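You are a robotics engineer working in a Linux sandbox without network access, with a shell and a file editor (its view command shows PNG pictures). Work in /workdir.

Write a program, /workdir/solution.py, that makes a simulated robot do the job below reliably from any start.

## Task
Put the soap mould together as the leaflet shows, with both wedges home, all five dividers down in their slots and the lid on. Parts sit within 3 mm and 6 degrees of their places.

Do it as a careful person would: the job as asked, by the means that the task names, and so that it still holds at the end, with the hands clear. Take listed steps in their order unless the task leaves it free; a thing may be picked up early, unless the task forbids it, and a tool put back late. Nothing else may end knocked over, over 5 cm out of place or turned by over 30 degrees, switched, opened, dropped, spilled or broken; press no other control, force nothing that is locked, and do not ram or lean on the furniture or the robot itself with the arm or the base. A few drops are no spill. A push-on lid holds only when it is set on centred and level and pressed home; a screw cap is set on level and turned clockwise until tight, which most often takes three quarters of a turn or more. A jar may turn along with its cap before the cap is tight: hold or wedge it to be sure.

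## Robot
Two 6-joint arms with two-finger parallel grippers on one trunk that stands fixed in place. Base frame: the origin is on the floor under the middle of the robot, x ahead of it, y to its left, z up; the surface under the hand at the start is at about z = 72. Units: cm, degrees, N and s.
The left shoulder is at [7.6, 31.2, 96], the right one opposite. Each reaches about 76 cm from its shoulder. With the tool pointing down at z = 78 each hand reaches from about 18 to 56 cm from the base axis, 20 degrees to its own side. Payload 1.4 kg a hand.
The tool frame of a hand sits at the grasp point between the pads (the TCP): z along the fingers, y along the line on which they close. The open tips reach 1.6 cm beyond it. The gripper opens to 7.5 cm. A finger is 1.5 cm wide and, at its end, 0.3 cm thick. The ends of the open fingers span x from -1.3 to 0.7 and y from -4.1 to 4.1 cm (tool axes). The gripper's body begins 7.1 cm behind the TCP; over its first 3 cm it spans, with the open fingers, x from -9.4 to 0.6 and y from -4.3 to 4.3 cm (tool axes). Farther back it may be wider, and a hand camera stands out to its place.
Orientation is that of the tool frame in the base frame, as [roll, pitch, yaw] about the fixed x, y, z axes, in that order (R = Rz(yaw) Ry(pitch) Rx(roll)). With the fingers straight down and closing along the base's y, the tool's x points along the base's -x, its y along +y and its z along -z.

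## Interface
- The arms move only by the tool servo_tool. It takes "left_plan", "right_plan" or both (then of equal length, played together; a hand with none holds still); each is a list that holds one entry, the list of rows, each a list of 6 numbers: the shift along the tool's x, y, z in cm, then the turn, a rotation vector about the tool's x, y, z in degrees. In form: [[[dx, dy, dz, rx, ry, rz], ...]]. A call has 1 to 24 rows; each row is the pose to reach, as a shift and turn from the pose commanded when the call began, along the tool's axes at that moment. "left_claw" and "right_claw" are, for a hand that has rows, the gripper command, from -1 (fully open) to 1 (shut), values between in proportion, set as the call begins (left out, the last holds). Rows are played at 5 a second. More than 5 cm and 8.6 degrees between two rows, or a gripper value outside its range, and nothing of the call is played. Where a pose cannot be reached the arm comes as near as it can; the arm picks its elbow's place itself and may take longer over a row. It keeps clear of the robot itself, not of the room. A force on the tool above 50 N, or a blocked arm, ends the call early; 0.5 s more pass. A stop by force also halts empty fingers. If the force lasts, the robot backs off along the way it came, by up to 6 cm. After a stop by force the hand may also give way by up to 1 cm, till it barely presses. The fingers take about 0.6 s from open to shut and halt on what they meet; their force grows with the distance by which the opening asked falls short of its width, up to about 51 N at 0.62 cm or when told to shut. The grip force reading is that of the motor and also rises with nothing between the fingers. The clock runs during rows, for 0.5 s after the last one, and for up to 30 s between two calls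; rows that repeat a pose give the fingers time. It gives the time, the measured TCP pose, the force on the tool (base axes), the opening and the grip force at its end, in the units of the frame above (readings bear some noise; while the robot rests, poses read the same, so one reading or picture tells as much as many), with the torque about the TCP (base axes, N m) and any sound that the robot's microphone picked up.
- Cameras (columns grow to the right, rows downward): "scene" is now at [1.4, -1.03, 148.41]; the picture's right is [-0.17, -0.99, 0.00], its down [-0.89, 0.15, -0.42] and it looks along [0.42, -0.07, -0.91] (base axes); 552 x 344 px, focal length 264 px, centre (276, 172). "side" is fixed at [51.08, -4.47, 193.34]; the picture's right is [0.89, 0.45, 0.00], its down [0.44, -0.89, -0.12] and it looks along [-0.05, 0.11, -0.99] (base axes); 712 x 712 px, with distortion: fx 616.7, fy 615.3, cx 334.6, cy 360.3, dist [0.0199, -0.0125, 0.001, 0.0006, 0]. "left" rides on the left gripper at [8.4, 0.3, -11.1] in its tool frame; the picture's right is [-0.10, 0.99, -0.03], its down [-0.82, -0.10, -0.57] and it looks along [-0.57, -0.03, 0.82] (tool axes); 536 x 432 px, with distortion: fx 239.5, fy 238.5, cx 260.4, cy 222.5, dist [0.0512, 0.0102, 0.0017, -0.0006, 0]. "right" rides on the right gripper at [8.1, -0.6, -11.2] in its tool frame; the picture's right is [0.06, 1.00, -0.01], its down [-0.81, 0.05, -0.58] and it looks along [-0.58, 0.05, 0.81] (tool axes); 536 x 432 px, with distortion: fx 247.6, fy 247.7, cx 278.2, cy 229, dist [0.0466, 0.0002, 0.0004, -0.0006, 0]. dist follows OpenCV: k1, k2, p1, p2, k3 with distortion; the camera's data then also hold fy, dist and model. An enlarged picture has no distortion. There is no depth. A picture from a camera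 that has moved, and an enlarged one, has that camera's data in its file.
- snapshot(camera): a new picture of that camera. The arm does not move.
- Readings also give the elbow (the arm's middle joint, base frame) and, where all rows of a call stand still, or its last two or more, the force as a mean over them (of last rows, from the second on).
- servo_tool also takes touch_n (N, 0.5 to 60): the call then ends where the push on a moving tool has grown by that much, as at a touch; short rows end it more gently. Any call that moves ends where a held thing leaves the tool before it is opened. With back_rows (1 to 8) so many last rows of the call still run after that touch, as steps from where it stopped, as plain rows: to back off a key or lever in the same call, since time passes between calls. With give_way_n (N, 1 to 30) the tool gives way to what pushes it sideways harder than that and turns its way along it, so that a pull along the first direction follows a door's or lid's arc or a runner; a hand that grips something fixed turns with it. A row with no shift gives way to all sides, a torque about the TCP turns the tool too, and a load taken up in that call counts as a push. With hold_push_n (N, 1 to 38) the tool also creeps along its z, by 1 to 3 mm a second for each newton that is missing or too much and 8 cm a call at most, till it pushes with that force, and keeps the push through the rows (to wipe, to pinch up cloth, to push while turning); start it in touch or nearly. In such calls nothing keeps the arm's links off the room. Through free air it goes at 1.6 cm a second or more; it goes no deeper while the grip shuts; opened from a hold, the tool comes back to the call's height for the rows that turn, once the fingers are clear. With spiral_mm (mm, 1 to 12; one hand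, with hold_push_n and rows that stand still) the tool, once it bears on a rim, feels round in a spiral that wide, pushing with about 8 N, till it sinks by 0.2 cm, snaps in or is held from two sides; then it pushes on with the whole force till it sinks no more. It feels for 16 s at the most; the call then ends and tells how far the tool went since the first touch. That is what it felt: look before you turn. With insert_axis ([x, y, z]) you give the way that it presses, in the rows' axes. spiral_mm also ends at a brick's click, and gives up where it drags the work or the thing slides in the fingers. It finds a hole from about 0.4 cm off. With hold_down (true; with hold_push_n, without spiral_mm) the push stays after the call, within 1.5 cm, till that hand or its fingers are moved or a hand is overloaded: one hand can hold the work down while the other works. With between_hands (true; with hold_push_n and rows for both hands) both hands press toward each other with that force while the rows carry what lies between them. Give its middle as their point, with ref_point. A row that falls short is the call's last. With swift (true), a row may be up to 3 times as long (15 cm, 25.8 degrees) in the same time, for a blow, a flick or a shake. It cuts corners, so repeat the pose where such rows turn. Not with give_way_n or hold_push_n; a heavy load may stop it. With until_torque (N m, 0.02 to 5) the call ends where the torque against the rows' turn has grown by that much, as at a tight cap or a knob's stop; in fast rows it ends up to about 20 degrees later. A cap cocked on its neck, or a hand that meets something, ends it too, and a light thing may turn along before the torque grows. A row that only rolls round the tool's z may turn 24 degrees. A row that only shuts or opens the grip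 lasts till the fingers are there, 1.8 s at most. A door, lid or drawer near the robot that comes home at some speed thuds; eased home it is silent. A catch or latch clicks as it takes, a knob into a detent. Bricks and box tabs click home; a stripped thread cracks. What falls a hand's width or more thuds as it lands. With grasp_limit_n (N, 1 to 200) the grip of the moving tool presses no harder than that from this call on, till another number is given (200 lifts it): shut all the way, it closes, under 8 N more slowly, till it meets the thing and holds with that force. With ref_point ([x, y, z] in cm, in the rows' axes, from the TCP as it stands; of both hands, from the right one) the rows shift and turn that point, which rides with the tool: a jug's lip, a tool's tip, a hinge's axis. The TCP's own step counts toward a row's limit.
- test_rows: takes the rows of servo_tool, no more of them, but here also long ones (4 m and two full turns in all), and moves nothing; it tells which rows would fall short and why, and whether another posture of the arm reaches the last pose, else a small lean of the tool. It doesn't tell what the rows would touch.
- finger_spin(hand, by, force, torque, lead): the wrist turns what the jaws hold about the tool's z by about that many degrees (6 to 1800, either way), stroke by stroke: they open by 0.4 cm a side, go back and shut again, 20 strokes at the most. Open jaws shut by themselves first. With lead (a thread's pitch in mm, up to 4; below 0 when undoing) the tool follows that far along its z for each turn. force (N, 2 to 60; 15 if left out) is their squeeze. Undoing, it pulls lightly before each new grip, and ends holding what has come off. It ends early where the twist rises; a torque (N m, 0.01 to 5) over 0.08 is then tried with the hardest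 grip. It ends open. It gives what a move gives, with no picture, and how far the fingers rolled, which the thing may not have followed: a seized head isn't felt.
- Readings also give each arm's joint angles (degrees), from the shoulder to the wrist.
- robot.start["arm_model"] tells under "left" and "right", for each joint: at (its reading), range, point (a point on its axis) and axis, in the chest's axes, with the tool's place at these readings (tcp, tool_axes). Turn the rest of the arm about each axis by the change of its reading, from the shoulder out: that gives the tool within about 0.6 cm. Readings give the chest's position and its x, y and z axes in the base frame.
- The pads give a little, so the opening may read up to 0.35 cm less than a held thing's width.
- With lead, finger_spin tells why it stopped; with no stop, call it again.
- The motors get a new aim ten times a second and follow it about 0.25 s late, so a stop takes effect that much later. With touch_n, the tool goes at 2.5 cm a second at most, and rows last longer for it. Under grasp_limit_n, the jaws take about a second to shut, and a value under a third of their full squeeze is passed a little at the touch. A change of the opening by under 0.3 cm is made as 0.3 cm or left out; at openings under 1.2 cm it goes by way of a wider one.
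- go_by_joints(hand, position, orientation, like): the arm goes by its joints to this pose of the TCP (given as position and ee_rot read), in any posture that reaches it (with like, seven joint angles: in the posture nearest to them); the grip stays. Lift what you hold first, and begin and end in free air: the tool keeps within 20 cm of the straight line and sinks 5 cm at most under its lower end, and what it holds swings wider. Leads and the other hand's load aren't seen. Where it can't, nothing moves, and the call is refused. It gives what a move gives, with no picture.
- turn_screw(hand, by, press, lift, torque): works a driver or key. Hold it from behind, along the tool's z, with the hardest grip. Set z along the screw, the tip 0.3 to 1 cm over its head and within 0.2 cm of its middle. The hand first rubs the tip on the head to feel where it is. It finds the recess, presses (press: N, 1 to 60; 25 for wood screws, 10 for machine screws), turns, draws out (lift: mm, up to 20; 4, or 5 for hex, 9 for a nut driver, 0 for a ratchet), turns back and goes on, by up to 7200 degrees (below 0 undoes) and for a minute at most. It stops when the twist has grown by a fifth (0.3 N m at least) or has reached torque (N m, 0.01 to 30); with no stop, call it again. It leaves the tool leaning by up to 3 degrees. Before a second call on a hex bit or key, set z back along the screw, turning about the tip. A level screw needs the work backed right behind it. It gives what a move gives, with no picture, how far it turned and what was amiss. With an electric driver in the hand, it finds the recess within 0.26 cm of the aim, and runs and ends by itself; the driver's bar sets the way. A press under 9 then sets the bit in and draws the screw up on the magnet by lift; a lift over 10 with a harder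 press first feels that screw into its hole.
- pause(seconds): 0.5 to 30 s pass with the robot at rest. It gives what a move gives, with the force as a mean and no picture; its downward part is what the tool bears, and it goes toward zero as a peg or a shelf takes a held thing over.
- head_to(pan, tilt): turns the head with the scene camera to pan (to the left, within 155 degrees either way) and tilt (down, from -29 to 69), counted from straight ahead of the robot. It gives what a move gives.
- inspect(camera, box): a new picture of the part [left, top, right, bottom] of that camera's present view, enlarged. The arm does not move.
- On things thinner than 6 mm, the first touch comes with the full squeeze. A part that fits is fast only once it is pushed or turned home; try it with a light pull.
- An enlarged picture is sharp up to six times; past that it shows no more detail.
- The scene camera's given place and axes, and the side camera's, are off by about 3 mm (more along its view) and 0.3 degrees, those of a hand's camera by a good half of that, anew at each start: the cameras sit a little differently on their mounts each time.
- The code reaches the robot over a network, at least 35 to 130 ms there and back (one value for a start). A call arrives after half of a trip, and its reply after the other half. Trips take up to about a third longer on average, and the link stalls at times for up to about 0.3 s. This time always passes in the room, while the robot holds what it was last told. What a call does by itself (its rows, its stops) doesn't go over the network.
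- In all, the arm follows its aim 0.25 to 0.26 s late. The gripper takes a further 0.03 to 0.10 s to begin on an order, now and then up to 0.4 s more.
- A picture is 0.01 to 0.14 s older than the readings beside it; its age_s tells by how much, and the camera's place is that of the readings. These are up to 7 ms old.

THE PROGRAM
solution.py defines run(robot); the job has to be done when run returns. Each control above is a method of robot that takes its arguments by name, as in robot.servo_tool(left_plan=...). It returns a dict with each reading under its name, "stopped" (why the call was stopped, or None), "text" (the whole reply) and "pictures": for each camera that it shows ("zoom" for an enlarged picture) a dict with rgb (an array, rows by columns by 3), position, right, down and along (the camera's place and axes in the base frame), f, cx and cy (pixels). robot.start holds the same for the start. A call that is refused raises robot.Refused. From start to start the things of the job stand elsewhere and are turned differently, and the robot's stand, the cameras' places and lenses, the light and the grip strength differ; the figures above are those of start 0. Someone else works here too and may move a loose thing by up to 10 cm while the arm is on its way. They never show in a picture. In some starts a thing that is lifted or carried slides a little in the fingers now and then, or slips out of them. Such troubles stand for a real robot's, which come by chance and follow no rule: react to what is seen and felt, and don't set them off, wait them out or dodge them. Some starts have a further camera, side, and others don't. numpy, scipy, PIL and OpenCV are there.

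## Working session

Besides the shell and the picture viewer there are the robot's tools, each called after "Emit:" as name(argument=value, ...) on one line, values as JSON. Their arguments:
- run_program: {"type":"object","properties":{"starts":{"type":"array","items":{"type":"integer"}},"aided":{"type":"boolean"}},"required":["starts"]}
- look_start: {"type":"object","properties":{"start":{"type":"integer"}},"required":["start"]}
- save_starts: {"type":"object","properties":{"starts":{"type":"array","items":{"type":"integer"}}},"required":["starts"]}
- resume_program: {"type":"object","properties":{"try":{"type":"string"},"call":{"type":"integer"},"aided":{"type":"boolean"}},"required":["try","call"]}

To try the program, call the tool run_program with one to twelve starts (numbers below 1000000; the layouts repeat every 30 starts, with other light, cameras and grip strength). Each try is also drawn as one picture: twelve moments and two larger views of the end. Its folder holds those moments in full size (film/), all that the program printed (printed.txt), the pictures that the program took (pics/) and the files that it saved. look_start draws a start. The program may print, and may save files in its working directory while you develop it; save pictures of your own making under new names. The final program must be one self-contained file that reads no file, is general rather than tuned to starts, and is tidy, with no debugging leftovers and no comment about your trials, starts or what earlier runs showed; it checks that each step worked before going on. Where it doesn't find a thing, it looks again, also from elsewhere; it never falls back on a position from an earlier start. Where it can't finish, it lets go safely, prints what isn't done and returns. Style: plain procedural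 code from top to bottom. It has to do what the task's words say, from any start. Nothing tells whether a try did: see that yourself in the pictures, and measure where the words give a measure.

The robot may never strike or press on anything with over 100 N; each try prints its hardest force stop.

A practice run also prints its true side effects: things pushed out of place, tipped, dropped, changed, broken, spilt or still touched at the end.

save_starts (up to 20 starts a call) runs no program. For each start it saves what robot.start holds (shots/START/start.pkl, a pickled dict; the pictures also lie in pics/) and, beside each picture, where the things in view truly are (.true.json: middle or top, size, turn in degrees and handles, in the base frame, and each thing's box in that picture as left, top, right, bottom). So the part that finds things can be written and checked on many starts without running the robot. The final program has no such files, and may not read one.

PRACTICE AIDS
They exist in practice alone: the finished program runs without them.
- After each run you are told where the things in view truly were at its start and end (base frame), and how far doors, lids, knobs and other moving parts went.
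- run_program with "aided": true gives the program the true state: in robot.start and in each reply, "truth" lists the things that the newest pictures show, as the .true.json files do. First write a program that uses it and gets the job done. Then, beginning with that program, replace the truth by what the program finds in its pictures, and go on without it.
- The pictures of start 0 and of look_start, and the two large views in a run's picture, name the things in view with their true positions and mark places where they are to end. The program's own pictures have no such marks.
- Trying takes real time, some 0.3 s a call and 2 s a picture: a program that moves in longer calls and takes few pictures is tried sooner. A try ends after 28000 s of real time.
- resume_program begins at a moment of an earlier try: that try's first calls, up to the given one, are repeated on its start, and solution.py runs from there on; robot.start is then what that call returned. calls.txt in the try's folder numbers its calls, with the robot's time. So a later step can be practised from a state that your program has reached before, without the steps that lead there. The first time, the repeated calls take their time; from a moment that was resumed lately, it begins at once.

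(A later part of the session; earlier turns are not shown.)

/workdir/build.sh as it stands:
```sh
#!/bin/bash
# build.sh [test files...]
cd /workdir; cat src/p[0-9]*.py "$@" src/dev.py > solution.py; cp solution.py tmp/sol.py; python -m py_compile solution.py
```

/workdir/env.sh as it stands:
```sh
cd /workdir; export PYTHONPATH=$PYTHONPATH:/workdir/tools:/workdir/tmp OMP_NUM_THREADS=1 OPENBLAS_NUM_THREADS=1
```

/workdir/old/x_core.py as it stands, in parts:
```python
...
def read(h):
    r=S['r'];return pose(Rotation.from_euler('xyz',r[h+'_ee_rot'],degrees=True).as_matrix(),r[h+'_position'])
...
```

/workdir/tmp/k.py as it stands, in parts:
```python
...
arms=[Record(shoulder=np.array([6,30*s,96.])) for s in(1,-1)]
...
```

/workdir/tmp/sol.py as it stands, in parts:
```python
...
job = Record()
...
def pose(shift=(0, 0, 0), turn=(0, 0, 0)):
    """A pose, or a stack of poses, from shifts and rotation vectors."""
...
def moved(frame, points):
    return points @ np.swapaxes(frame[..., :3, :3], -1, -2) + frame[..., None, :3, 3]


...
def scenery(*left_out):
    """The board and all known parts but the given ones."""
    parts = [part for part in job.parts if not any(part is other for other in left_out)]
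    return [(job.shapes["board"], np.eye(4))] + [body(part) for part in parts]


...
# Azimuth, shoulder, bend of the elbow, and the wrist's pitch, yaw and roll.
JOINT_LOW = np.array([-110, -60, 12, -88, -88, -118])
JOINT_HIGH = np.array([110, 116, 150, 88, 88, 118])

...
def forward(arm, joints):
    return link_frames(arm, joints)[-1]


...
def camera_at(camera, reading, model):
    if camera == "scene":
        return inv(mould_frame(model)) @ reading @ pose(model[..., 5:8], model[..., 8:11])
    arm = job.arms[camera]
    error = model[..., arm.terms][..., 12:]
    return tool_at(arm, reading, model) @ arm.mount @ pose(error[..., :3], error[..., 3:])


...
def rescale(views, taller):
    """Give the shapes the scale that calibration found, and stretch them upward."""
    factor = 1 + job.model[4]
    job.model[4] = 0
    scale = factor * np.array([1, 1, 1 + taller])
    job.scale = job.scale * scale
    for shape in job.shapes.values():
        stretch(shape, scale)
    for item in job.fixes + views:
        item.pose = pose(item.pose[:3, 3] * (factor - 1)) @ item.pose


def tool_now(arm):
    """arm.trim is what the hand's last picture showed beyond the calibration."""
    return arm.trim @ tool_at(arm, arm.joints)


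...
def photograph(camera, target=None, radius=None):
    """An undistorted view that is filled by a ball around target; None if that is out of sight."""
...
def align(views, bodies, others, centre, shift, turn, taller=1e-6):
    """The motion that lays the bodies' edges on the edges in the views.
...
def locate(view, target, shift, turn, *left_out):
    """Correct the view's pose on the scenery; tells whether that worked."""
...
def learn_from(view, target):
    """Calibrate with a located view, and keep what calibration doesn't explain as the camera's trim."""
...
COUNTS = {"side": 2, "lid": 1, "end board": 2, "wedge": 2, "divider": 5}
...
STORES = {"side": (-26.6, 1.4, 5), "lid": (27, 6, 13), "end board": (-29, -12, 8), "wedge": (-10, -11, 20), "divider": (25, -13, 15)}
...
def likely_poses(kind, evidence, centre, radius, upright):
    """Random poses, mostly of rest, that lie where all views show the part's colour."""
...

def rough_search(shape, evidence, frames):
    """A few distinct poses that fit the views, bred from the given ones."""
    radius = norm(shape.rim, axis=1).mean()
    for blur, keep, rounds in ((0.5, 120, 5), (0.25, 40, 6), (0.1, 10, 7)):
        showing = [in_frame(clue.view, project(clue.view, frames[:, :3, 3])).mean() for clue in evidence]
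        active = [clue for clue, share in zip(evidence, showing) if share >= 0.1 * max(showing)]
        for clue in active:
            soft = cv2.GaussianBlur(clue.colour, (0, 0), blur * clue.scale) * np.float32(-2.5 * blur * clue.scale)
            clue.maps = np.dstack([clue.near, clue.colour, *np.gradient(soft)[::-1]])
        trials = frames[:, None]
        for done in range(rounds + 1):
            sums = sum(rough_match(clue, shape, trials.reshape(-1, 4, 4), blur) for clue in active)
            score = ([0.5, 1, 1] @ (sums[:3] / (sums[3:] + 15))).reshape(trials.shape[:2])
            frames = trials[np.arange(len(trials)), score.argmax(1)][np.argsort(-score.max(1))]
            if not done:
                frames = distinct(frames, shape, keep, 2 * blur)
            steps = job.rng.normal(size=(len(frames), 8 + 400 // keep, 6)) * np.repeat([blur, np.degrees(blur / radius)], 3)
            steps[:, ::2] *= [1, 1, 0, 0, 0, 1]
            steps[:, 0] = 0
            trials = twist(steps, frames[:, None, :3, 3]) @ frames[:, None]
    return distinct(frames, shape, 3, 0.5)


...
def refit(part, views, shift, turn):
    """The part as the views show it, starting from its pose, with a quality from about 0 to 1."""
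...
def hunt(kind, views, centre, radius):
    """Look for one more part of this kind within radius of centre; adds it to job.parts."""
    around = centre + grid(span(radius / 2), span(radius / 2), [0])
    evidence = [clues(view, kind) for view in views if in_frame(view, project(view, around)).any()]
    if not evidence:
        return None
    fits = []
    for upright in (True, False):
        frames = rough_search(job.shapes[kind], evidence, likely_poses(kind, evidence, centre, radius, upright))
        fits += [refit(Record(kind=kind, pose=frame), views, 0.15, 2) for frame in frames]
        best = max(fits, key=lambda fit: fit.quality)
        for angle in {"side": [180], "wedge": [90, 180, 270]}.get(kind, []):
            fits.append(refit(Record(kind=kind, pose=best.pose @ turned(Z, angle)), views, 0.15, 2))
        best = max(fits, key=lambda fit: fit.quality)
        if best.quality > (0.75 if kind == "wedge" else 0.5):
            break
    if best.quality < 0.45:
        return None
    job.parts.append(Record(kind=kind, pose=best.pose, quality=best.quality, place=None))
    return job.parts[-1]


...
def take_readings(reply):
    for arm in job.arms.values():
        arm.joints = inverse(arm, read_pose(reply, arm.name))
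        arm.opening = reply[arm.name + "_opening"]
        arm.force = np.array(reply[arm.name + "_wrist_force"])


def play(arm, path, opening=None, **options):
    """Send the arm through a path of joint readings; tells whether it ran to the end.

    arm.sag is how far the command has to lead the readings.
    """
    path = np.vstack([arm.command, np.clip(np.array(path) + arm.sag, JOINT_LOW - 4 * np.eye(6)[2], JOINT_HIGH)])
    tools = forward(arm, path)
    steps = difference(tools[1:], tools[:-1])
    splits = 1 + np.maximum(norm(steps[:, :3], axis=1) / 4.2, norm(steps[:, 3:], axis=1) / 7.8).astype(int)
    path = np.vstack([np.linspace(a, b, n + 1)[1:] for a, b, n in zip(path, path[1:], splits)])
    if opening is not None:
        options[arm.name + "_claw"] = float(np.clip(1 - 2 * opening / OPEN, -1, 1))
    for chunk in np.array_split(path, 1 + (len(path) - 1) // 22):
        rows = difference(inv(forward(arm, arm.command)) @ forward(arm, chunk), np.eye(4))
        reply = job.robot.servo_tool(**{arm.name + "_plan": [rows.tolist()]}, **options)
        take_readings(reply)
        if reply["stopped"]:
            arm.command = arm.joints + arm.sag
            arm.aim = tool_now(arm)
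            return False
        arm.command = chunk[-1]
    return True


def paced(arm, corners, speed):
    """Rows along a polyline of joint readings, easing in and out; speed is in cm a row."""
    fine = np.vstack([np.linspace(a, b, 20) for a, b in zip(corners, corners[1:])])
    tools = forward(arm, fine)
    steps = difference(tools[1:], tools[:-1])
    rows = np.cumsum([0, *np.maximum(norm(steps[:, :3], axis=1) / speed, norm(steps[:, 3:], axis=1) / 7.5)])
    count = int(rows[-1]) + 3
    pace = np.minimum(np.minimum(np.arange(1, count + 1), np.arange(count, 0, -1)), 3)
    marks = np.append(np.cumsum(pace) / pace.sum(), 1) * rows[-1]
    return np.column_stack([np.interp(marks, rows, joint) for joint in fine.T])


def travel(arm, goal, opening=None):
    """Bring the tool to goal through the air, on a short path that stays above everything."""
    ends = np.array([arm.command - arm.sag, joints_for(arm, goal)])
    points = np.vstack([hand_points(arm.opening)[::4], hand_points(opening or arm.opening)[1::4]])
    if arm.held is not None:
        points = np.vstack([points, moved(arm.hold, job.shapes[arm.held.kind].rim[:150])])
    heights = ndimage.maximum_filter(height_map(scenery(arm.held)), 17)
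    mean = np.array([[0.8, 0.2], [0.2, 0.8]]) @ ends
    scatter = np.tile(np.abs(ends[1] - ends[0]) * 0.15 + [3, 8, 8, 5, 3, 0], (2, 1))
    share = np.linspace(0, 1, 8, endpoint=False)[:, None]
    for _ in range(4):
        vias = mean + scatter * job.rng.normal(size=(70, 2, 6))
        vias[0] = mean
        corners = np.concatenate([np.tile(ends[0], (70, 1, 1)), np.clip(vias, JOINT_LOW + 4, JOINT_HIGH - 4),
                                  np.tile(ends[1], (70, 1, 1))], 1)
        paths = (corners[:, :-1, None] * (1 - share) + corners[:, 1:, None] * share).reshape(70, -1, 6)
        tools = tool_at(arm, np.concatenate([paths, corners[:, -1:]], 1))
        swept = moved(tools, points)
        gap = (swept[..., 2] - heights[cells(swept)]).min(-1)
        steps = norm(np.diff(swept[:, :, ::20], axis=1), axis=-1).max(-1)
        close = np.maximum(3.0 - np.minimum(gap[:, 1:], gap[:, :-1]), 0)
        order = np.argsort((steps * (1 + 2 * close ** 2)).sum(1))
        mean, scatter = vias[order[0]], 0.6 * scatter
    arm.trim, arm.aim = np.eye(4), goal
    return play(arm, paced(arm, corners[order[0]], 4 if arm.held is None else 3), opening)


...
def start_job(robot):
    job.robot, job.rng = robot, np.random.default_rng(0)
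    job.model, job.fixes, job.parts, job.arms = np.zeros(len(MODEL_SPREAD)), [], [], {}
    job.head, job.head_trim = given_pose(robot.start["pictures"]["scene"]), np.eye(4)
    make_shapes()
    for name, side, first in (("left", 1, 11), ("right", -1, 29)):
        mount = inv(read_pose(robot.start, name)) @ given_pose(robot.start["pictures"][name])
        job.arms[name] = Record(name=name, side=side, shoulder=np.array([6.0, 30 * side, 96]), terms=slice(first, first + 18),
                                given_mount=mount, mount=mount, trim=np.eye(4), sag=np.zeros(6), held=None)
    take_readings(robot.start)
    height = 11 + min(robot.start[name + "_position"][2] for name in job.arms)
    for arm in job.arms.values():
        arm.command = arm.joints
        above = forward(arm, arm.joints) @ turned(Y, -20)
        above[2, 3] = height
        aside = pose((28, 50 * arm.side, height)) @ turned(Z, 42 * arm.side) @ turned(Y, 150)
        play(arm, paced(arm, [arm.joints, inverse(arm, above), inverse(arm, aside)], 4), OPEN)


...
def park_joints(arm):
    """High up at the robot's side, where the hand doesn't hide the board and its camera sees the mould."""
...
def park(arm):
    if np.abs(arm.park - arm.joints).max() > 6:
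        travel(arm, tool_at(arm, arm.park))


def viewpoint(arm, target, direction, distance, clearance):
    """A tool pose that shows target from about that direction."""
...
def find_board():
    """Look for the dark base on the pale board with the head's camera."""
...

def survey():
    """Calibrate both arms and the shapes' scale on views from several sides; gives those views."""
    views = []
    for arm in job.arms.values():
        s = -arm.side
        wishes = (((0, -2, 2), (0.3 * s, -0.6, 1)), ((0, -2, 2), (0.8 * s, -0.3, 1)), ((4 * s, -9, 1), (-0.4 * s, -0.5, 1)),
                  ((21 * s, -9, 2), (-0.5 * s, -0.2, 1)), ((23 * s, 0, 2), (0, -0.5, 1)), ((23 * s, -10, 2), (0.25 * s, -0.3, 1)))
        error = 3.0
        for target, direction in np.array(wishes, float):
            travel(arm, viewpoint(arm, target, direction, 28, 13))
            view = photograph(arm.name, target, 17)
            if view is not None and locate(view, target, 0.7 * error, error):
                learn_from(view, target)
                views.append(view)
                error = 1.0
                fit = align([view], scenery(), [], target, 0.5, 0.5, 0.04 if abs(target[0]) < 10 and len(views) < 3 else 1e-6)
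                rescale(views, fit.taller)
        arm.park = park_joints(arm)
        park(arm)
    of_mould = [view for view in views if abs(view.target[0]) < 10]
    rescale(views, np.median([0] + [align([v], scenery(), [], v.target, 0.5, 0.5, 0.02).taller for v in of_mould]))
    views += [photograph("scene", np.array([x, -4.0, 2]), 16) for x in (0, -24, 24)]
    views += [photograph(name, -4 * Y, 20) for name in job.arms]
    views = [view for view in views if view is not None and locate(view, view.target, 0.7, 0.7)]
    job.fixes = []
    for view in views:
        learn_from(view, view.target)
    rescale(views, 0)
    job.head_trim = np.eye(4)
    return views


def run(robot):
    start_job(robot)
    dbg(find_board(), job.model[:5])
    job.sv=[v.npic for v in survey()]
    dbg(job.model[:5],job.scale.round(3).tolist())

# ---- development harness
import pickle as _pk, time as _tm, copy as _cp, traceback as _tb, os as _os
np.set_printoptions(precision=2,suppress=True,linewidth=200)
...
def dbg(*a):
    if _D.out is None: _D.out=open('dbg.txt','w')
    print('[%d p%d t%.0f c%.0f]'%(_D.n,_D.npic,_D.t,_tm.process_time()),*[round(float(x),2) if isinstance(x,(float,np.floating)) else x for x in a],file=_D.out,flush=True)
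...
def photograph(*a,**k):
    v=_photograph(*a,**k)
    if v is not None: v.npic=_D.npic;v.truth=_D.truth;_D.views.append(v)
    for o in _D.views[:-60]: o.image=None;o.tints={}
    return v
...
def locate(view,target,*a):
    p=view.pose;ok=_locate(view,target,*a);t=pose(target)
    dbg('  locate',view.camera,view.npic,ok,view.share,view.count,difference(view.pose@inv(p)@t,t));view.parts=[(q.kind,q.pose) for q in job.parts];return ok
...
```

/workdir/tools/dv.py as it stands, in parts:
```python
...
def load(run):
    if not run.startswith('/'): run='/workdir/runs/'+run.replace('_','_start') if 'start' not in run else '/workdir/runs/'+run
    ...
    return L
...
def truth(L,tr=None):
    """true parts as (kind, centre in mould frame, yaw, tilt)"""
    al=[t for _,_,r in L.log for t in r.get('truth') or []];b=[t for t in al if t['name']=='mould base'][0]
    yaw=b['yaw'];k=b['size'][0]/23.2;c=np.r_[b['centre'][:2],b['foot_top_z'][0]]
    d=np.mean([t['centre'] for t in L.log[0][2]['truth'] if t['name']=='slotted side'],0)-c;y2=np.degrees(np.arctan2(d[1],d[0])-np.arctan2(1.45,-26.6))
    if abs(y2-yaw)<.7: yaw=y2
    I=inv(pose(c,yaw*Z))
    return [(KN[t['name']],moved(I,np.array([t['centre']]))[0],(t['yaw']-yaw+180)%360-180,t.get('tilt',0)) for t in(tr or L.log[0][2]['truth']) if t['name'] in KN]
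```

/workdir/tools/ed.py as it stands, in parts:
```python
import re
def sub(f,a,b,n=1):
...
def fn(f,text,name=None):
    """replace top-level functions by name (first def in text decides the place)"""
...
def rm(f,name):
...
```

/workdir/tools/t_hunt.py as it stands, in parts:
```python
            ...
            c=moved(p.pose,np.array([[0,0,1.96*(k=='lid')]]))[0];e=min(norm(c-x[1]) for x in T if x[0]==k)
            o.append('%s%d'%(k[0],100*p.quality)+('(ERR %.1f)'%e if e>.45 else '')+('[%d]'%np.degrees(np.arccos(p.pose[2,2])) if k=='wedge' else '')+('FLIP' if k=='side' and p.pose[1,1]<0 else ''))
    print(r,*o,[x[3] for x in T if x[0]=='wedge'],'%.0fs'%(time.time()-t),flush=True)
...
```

View /workdir/tmp/a.png

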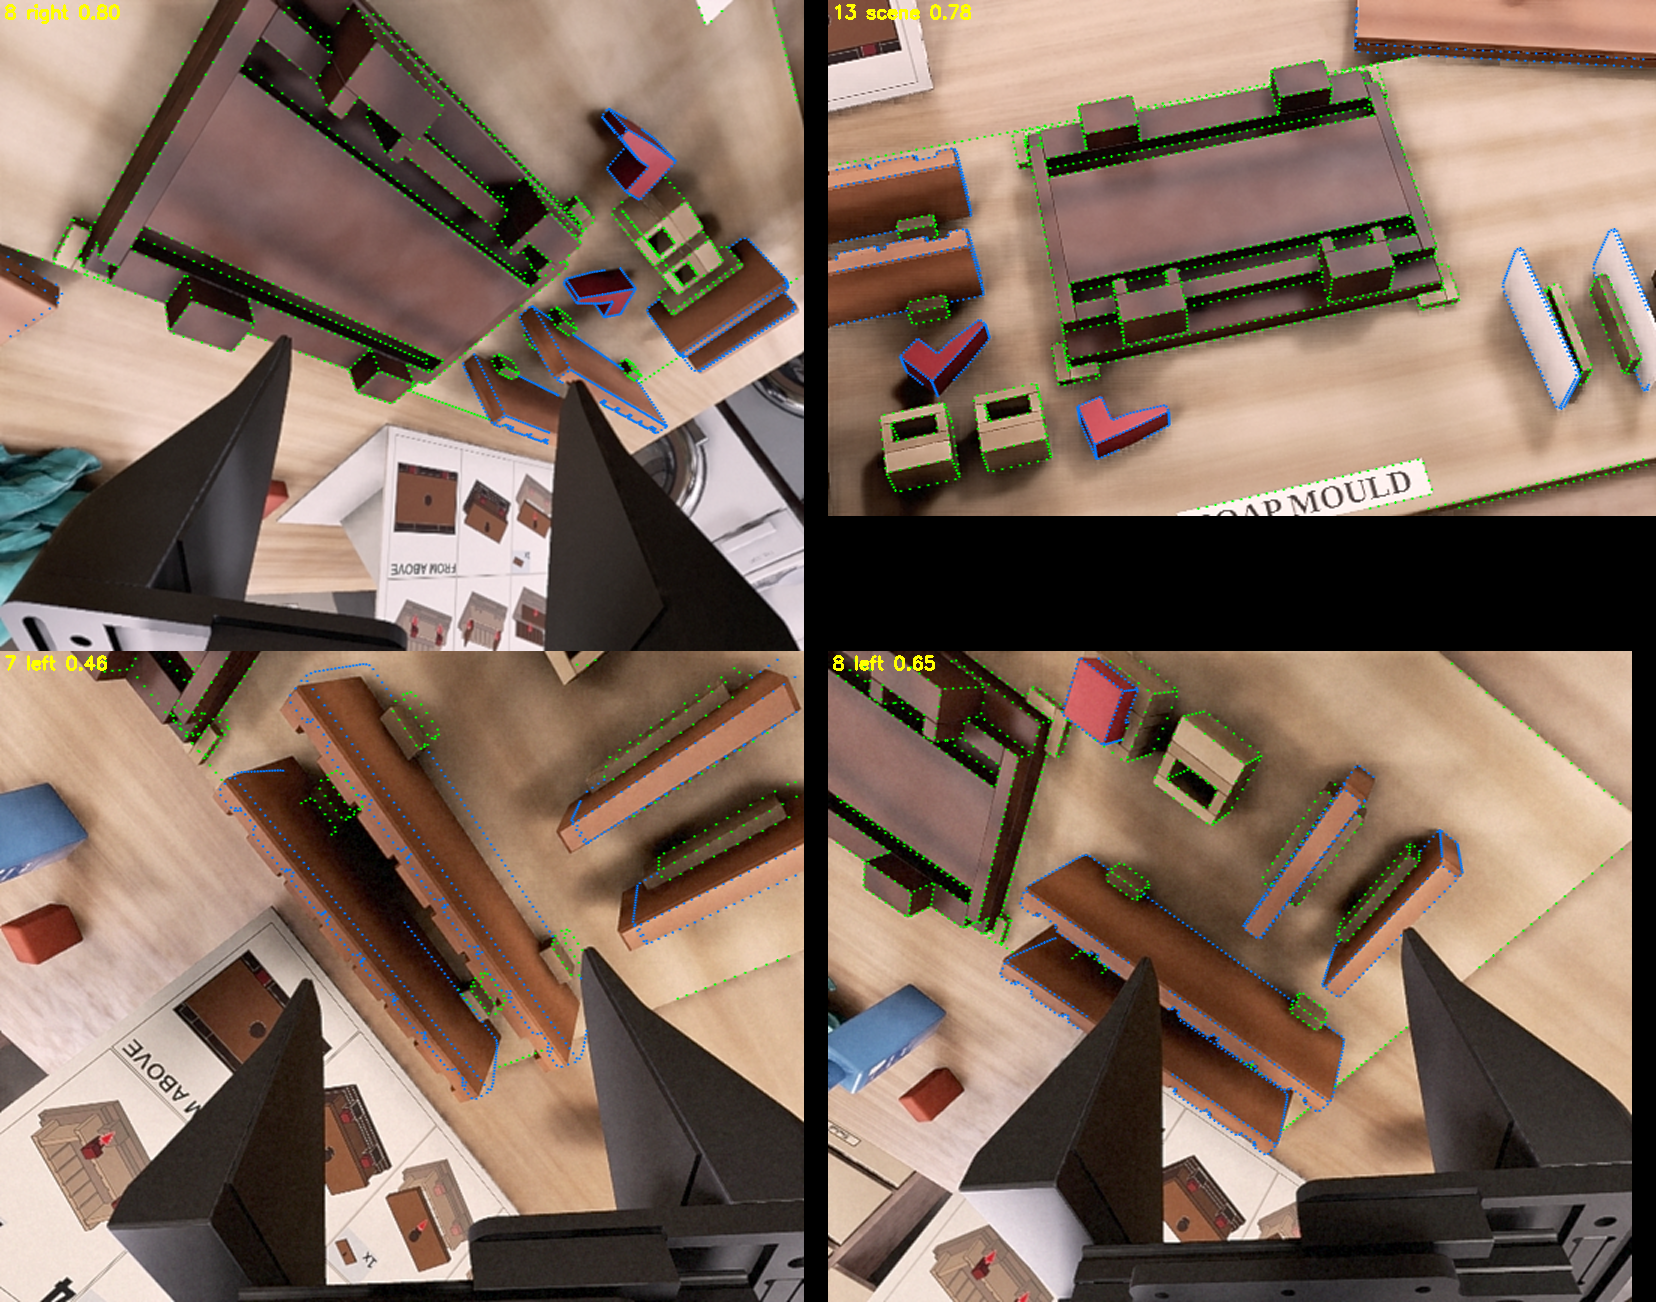

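```bash
. /workdir/env.sh; cd /workdir; cut -c1-120 runs/009_start1/dbg.txt | head -20; grep -c locate runs/009_*/dbg.txt | tr '\n' ' '; grep -h False runs/009_*/dbg.txt | cut -c1-100
```

```text
[5 p2 t7 c1]   locate scene 2 True 0.7 900 [-0.02  0.01 -0.12  0.1  -0.34  0.09]
[5 p2 t7 c1] True [ 48.78  -0.57  68.94 -77.05   0.  ]
[7 p3 t13 c1]   locate left 3 True 0.69 813 [-2.41  0.34 -0.89 -2.23  4.55 -3.13]
[9 p4 t15 c2]   locate left 4 True 0.57 900 [ 0.05 -0.26 -0.13 -0.46  0.47 -0.38]
[11 p4 t20 c2] TEXT ached as far as the arm can: row 5 (row 5: the arm would meet the robot's body; short by 1.0 cm and 
[12 p5 t20 c2]   locate left 5 True 0.8 861 [ 0.09  0.61 -0.01  0.33 -0.74 -0.23]
[13 p5 t22 c2] TEXT ached as far as the arm can: row 1 (row 1: the arm would meet the robot's body; short by 1.1 cm and 
[14 p6 t22 c2]   locate left 6 True 0.79 884 [ 0.05  0.18 -0.16  0.   -0.16 -0.15]
[19 p7 t35 c3]   locate right 7 True 0.78 809 [-0.27 -0.79  0.88  2.53 -0.68  0.98]
[21 p8 t39 c4]   locate right 8 True 0.79 900 [-0.35 -0.2  -0.58  0.15  0.36 -0.25]
[22 p8 t43 c4] TEXT oached as far as the arm can: row 15 (row 15: the arm would meet the other arm; short by 0.5 cm and 
[23 p9 t43 c4]   locate right 9 True 0.85 625 [-0.44 -0.53 -0.72 -0.45 -0.82 -0.62]
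[25 p10 t45 c4]   locate right 10 True 0.8 678 [-0.38  0.24 -0.14  0.18  0.28  0.11]
[27 p11 t49 c4]   locate right 11 True 0.76 415 [-0.14  0.25  0.25  0.27  0.09  0.36]
[29 p12 t51 c5]   locate right 12 True 0.78 659 [0.05 0.3  0.33 0.46 0.24 0.16]
[35 p17 t56 c5]   locate left 3 True 0.7 821 [-0.   -0.01  0.09 -0.14  0.02  0.02]
[35 p17 t56 c5]   locate left 4 True 0.56 900 [ 0.01  0.01 -0.   -0.03 -0.17  0.03]
[35 p17 t56 c6]   locate left 5 True 0.8 863 [-0.   -0.   -0.03  0.01 -0.02 -0.  ]
[35 p17 t56 c6]   locate left 6 True 0.78 885 [ 0.   -0.   -0.03  0.02  0.01  0.  ]
[35 p17 t56 c6]   locate right 7 True 0.79 813 [ 0.    0.01 -0.05  0.06  0.04  0.02]
runs/009_start0/dbg.txt:30 runs/009_start1/dbg.txt:26 runs/009_start11/dbg.txt:30 runs/009_start13/dbg.txt:30 runs/009_start15/dbg.txt:30 runs/009_start17/dbg.txt:30 runs/009_start2/dbg.txt:30 runs/009_start27/dbg.txt:30 runs/009_start3/dbg.txt:30 runs/009_start5/dbg.txt:30 runs/009_start6/dbg.txt:30 runs/009_start7/dbg.txt:30 [36 p19 t48 c6]   locate left 7 False 0.42 595 [ 0. -0. -0.  0.  0.  0.]
```

```bash
. /workdir/env.sh; cd /workdir; python - <<'E'
from dv import *
import re
for d in sorted(glob.glob('runs/009_*')):
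    L=load(d[5:])
    for i,(n,kw,r) in enumerate(L.log):
        t=r.get('text','')
        if 'short' in t:
            a='left' if 'left_plan' in kw else 'right'
            print(d[5:],i,a,len(kw[a+'_plan'][0]),r[a+'_position'],r[a+'_joint angles'],r[a+'_elbow'],re.findall(r'.{0,60}as far as.{0,330}',t)[0] if i==11 and d.endswith('t1') else re.findall(r'\(row.{0,80}',t)[0])
L=load('009_1')
for i in range(9,19):
    n,kw,r=L.log[i];print(i,n,r.get('left_position'),r.get('left_ee_rot'),r.get('left_joint angles'))
print(L.log[11][2]['text']);print(L.log[11][2].keys())
E
```

```text
009_start1 11 left 11 [28.86, -5.74, 86.06] [73.5, 45.1, 0.0, 79.5, 58.4, 121.3, -55.6] [11.88, 10.11, 114.6] left hand out of reach, approached as far as the arm can: row 5 (row 5: the arm would meet the robot's body; short by 1.0 cm and 5.0 degrees)
009_start1 13 left 7 [28.85, -5.72, 86.04] [73.5, 45.2, 0.0, 79.5, 58.4, 121.3, -55.5] [11.88, 10.11, 114.6] (row 1: the arm would meet the robot's body; short by 1.1 cm and 2.0 degrees)
009_start1 22 right 20 [27.89, -3.53, 85.07] [67.6, 43.6, 0.0, 86.8, 70.3, 114.7, -52.9] [13.71, -11.29, 115.1] (row 15: the arm would meet the other arm; short by 0.5 cm and 6.0 degrees)
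9 inspect None None None
10 servo_tool [30.49, -0.15, 85.72] [161.9, -12.9, 82.6] [63.8, 37.6, 0.0, 87.9, 54.8, 112.1, -35.7]
11 servo_tool [28.86, -5.74, 86.06] [163.6, -27.3, 54.1] [73.5, 45.1, 0.0, 79.5, 58.4, 121.3, -55.6]
12 inspect None None None
13 servo_tool [28.85, -5.72, 86.04] [163.7, -27.3, 54.1] [73.5, 45.2, 0.0, 79.5, 58.4, 121.3, -55.5]
14 inspect None None None
15 servo_tool [34.74, 4.69, 81.05] [158.9, 19.6, 139.8] [50.5, 30.1, 0.0, 108.8, 25.6, 114.2, 10.7]
16 servo_tool [29.81, 5.29, 78.86] [-177.2, 24.5, 150.5] [46.1, 19.7, 0.0, 130.6, 5.4, 94.1, 15.1]
17 servo_tool [23.25, 20.27, 91.72] [-157.1, 57.2, 162.6] [2.7, -64.8, 0.0, 166.3, 26.0, 55.1, -9.7]
18 servo_tool [23.29, 20.27, 91.73] [-157.2, 57.3, 162.6] [2.7, -64.8, 0.0, 166.3, 25.8, 55.1, -9.7]
t: 20.5
left_position: [28.86, -5.74, 86.06]
left_ee_rot: [163.6, -27.3, 54.1]
left_wrist_force: [0.4, 0.2, 0.5]
left_wrist_torque: [0.0, 0.01, 0.01]
left_opening: 7.5
left_grasp_force: 0.1
left_joint angles: [73.5, 45.1, 0.0, 79.5, 58.4, 121.3, -55.6]
left_elbow: [11.88, 10.11, 114.6]
left hand out of reach, approached as far as the arm can: row 5 (row 5: the arm would meet the robot's body; short by 1.0 cm and 5.0 degrees)
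right_position: [28.14, -49.99, 105.11]
right_ee_rot: [179.9, 29.5, 138.4]
right_wrist_force: [0.4, 0.3, -0.6]
right_wrist_torque: [0.0, -0.01, -0.01]
right_opening: 7.5
right_grasp_force: 0.1
right_joint angles: [-42.2, -10.1, 0.0, 99.6, 61.0, 89.7, -0.5]
right_elbow: [4.11, -28.2, 122.01]
left joints allow a turn about the tool's z of: [0.0, -180.0]
chest position: [-0.01, 0.0, 96.0]
chest axes: [[1.0, 0.0, 0.0], [0.0, 1.0, 0.0], [0.0, 0.0, 1.0]]
head pan, tilt: [-0.1, 58.1]
dict_keys(['stopped', 'text', 't', 'left_position', 'left_ee_rot', 'left_wrist_force', 'left_wrist_torque', 'left_opening', 'left_grasp_force', 'left_joint angles', 'left_elbow', 'left hand out of reach, approached as far as the arm can', 'right_position', 'right_ee_rot', 'right_wrist_force', 'right_wrist_torque', 'right_opening', 'right_grasp_force', 'right_joint angles', 'right_elbow', "left joints allow a turn about the tool's z of", 'chest position', 'chest axes', 'head pan, tilt', 'truth', 'pictures'])
```

```bash
. /workdir/env.sh; cd /workdir; python - <<'E'
from ed import *
sub('p3','JOINT_LOW = np.array([-110,','JOINT_LOW = np.array([-70,')
sub('p3','JOINT_HIGH = np.array([110,','JOINT_HIGH = np.array([70,')
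sub('p4','for item in job.fixes + views:','for item in job.fixes + job.parts + views:')
sub('p7','''        if reply["stopped"]:
            arm.command = arm.joints + arm.sag
            arm.aim = tool_now(arm)
            return False''','''        if reply["stopped"] or "out of reach" in reply["text"]:
            arm.command, arm.aim, arm.in_step = arm.joints + arm.sag, tool_now(arm), False
            return False''')
sub('p7','''def paced(''','''def get_in_step(arm):
    """After a stop the commanded pose is known only roughly; in free air it can be set anew."""
    tool = forward(arm, arm.command)
    angles = Rotation.from_matrix(tool[:3, :3]).as_euler("xyz", degrees=True)
    try:
        take_readings(job.robot.go_by_joints(hand=arm.name, position=tool[:3, 3].tolist(), orientation=angles.tolist()))
    except job.robot.Refused:
        return
    arm.in_step = True


def paced(''')
sub('p7','''    ends = np.array([arm.command - arm.sag''','''    if not arm.in_step:
        get_in_step(arm)
    ends = np.array([arm.command - arm.sag''')
sub('p8','sag=np.zeros(6), held=None)','sag=np.zeros(6), held=None, in_step=True)')
sub('p6','def rough_search(shape, evidence, frames):','def rough_search(shape, evidence, frames, level):')
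sub('p6','steps[:, ::2] *= [1, 1, 0, 0, 0, 1]','steps[:, ::1 if level else 2] *= [1, 1, 0, 0, 0, 1]')
sub('p6','''        frames = rough_search(job.shapes[kind], evidence, likely_poses(kind, evidence, centre, radius, upright))
''','''        frames = likely_poses(kind, evidence, centre, radius, upright)
        frames = rough_search(job.shapes[kind], evidence, frames, upright and kind != "lid")
''')
fn('p8','''
def survey():
    """Calibrate both arms and the shapes' scale on views from several sides; gives those views."""
    views = []
    for arm in job.arms.values():
        s = -arm.side
        wishes = (((0, -2, 2), (0.3 * s, -0.6, 1)), ((0, -2, 2), (0.8 * s, -0.3, 1)), ((4 * s, -9, 1), (-0.4 * s, -0.5, 1)),
                  ((21 * s, -9, 2), (-0.5 * s, -0.2, 1)), ((23 * s, 0, 2), (0, -0.5, 1)), ((23 * s, -10, 2), (0.25 * s, -0.3, 1)))
        error = 3.0
        for target, direction in np.array(wishes, float):
            travel(arm, viewpoint(arm, target, direction, 28, 13))
            view = photograph(arm.name, target, 17)
            if view is None:
                continue
            views.append(view)
            if locate(view, target, 0.7 * error, error) and view.share > 0.52:
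                learn_from(view, target)
                error = 1.0
                fit = align([view], scenery(), [], target, 0.5, 0.5, 0.04 if abs(target[0]) < 10 and len(views) < 3 else 1e-6)
                rescale(views, fit.taller)
        arm.park = park_joints(arm)
        park(arm)
    of_mould = [view for view in views if abs(view.target[0]) < 10 and view.share > 0.52]
    rescale(views, np.median([0] + [align([v], scenery(), [], v.target, 0.5, 0.5, 0.02).taller for v in of_mould]))
    views += [photograph("scene", np.array([x, -4.0, 2]), 16) for x in (0, -24, 24)]
    views += [photograph(name, -4 * Y, 20) for name in job.arms]
    return [view for view in views if view is not None]


def forget(part):
    job.parts = [other for other in job.parts if other is not part]


def missing(kind):
    return COUNTS[kind] - sum(part.kind == kind for part in job.parts)


def find_parts(views):
    """Parts that are found help to locate the views, and better views to find the parts."""
    for _ in range(2):
        for view in views:
            view.pose = camera_at(view.camera, view.reading, job.model)
        located = [view for view in views if locate(view, view.target, 0.7, 0.7) and view.share > 0.5]
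        job.fixes = []
        for view in located:
            learn_from(view, view.target)
        rescale(views, 0)
        job.head_trim = np.eye(4)
        for part in job.parts:
            fit = refit(part, located, 0.15, 1.5)
            part.pose, part.quality = fit.pose, fit.quality
            if fit.quality < 0.65:
                forget(part)
        for kind, (x, y, radius) in STORES.items():
            for _ in range(missing(kind)):
                hunt(kind, located, job.scale * (x, y, 2), radius)
''')
E
cat > src/t_survey.py <<'E'
def run(robot):
    start_job(robot)
    dbg(find_board(), job.model[:5])
    V=survey()
    job.sv=[v.npic for v in V]
    find_parts(V)
    dbg(job.model[:5],job.scale.round(3).tolist())
E
cat > tools/r_hunt.py <<'E'
from dv import *
for r in sys.argv[1:]:
    L=load(r.replace('runs/',''));T=truth(L);o=[]
    b=[t for _,_,q in L.log for t in q.get('truth') or [] if t['name']=='mould base'][0]
    for p in job.parts:
        k=p.kind;c=moved(p.pose,np.array([[0,0,1.96*(k=='lid')]]))[0];e=min([9]+[norm(c-x[1]) for x in T if x[0]==k])
        o.append('%s%d'%(k[0],100*p.quality)+('(ERR %.1f)'%e if e>.45 else '')+('[%d]'%np.degrees(np.arccos(p.pose[2,2])) if k=='wedge' else '')+('FLIP' if k=='side' and p.pose[1,1]<0 else ''))
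    print(r[-7:],len(o),*sorted(o),'%.3f'%(job.scale[0]/b['size'][0]*23.2),'%.2f'%min(v.share for v in L.views if v.npic in job.sv),open(L.run+'/dbg.txt').read().count('TEXT'))
E
./build.sh src/t_survey.py
```

```text
(no output)
```

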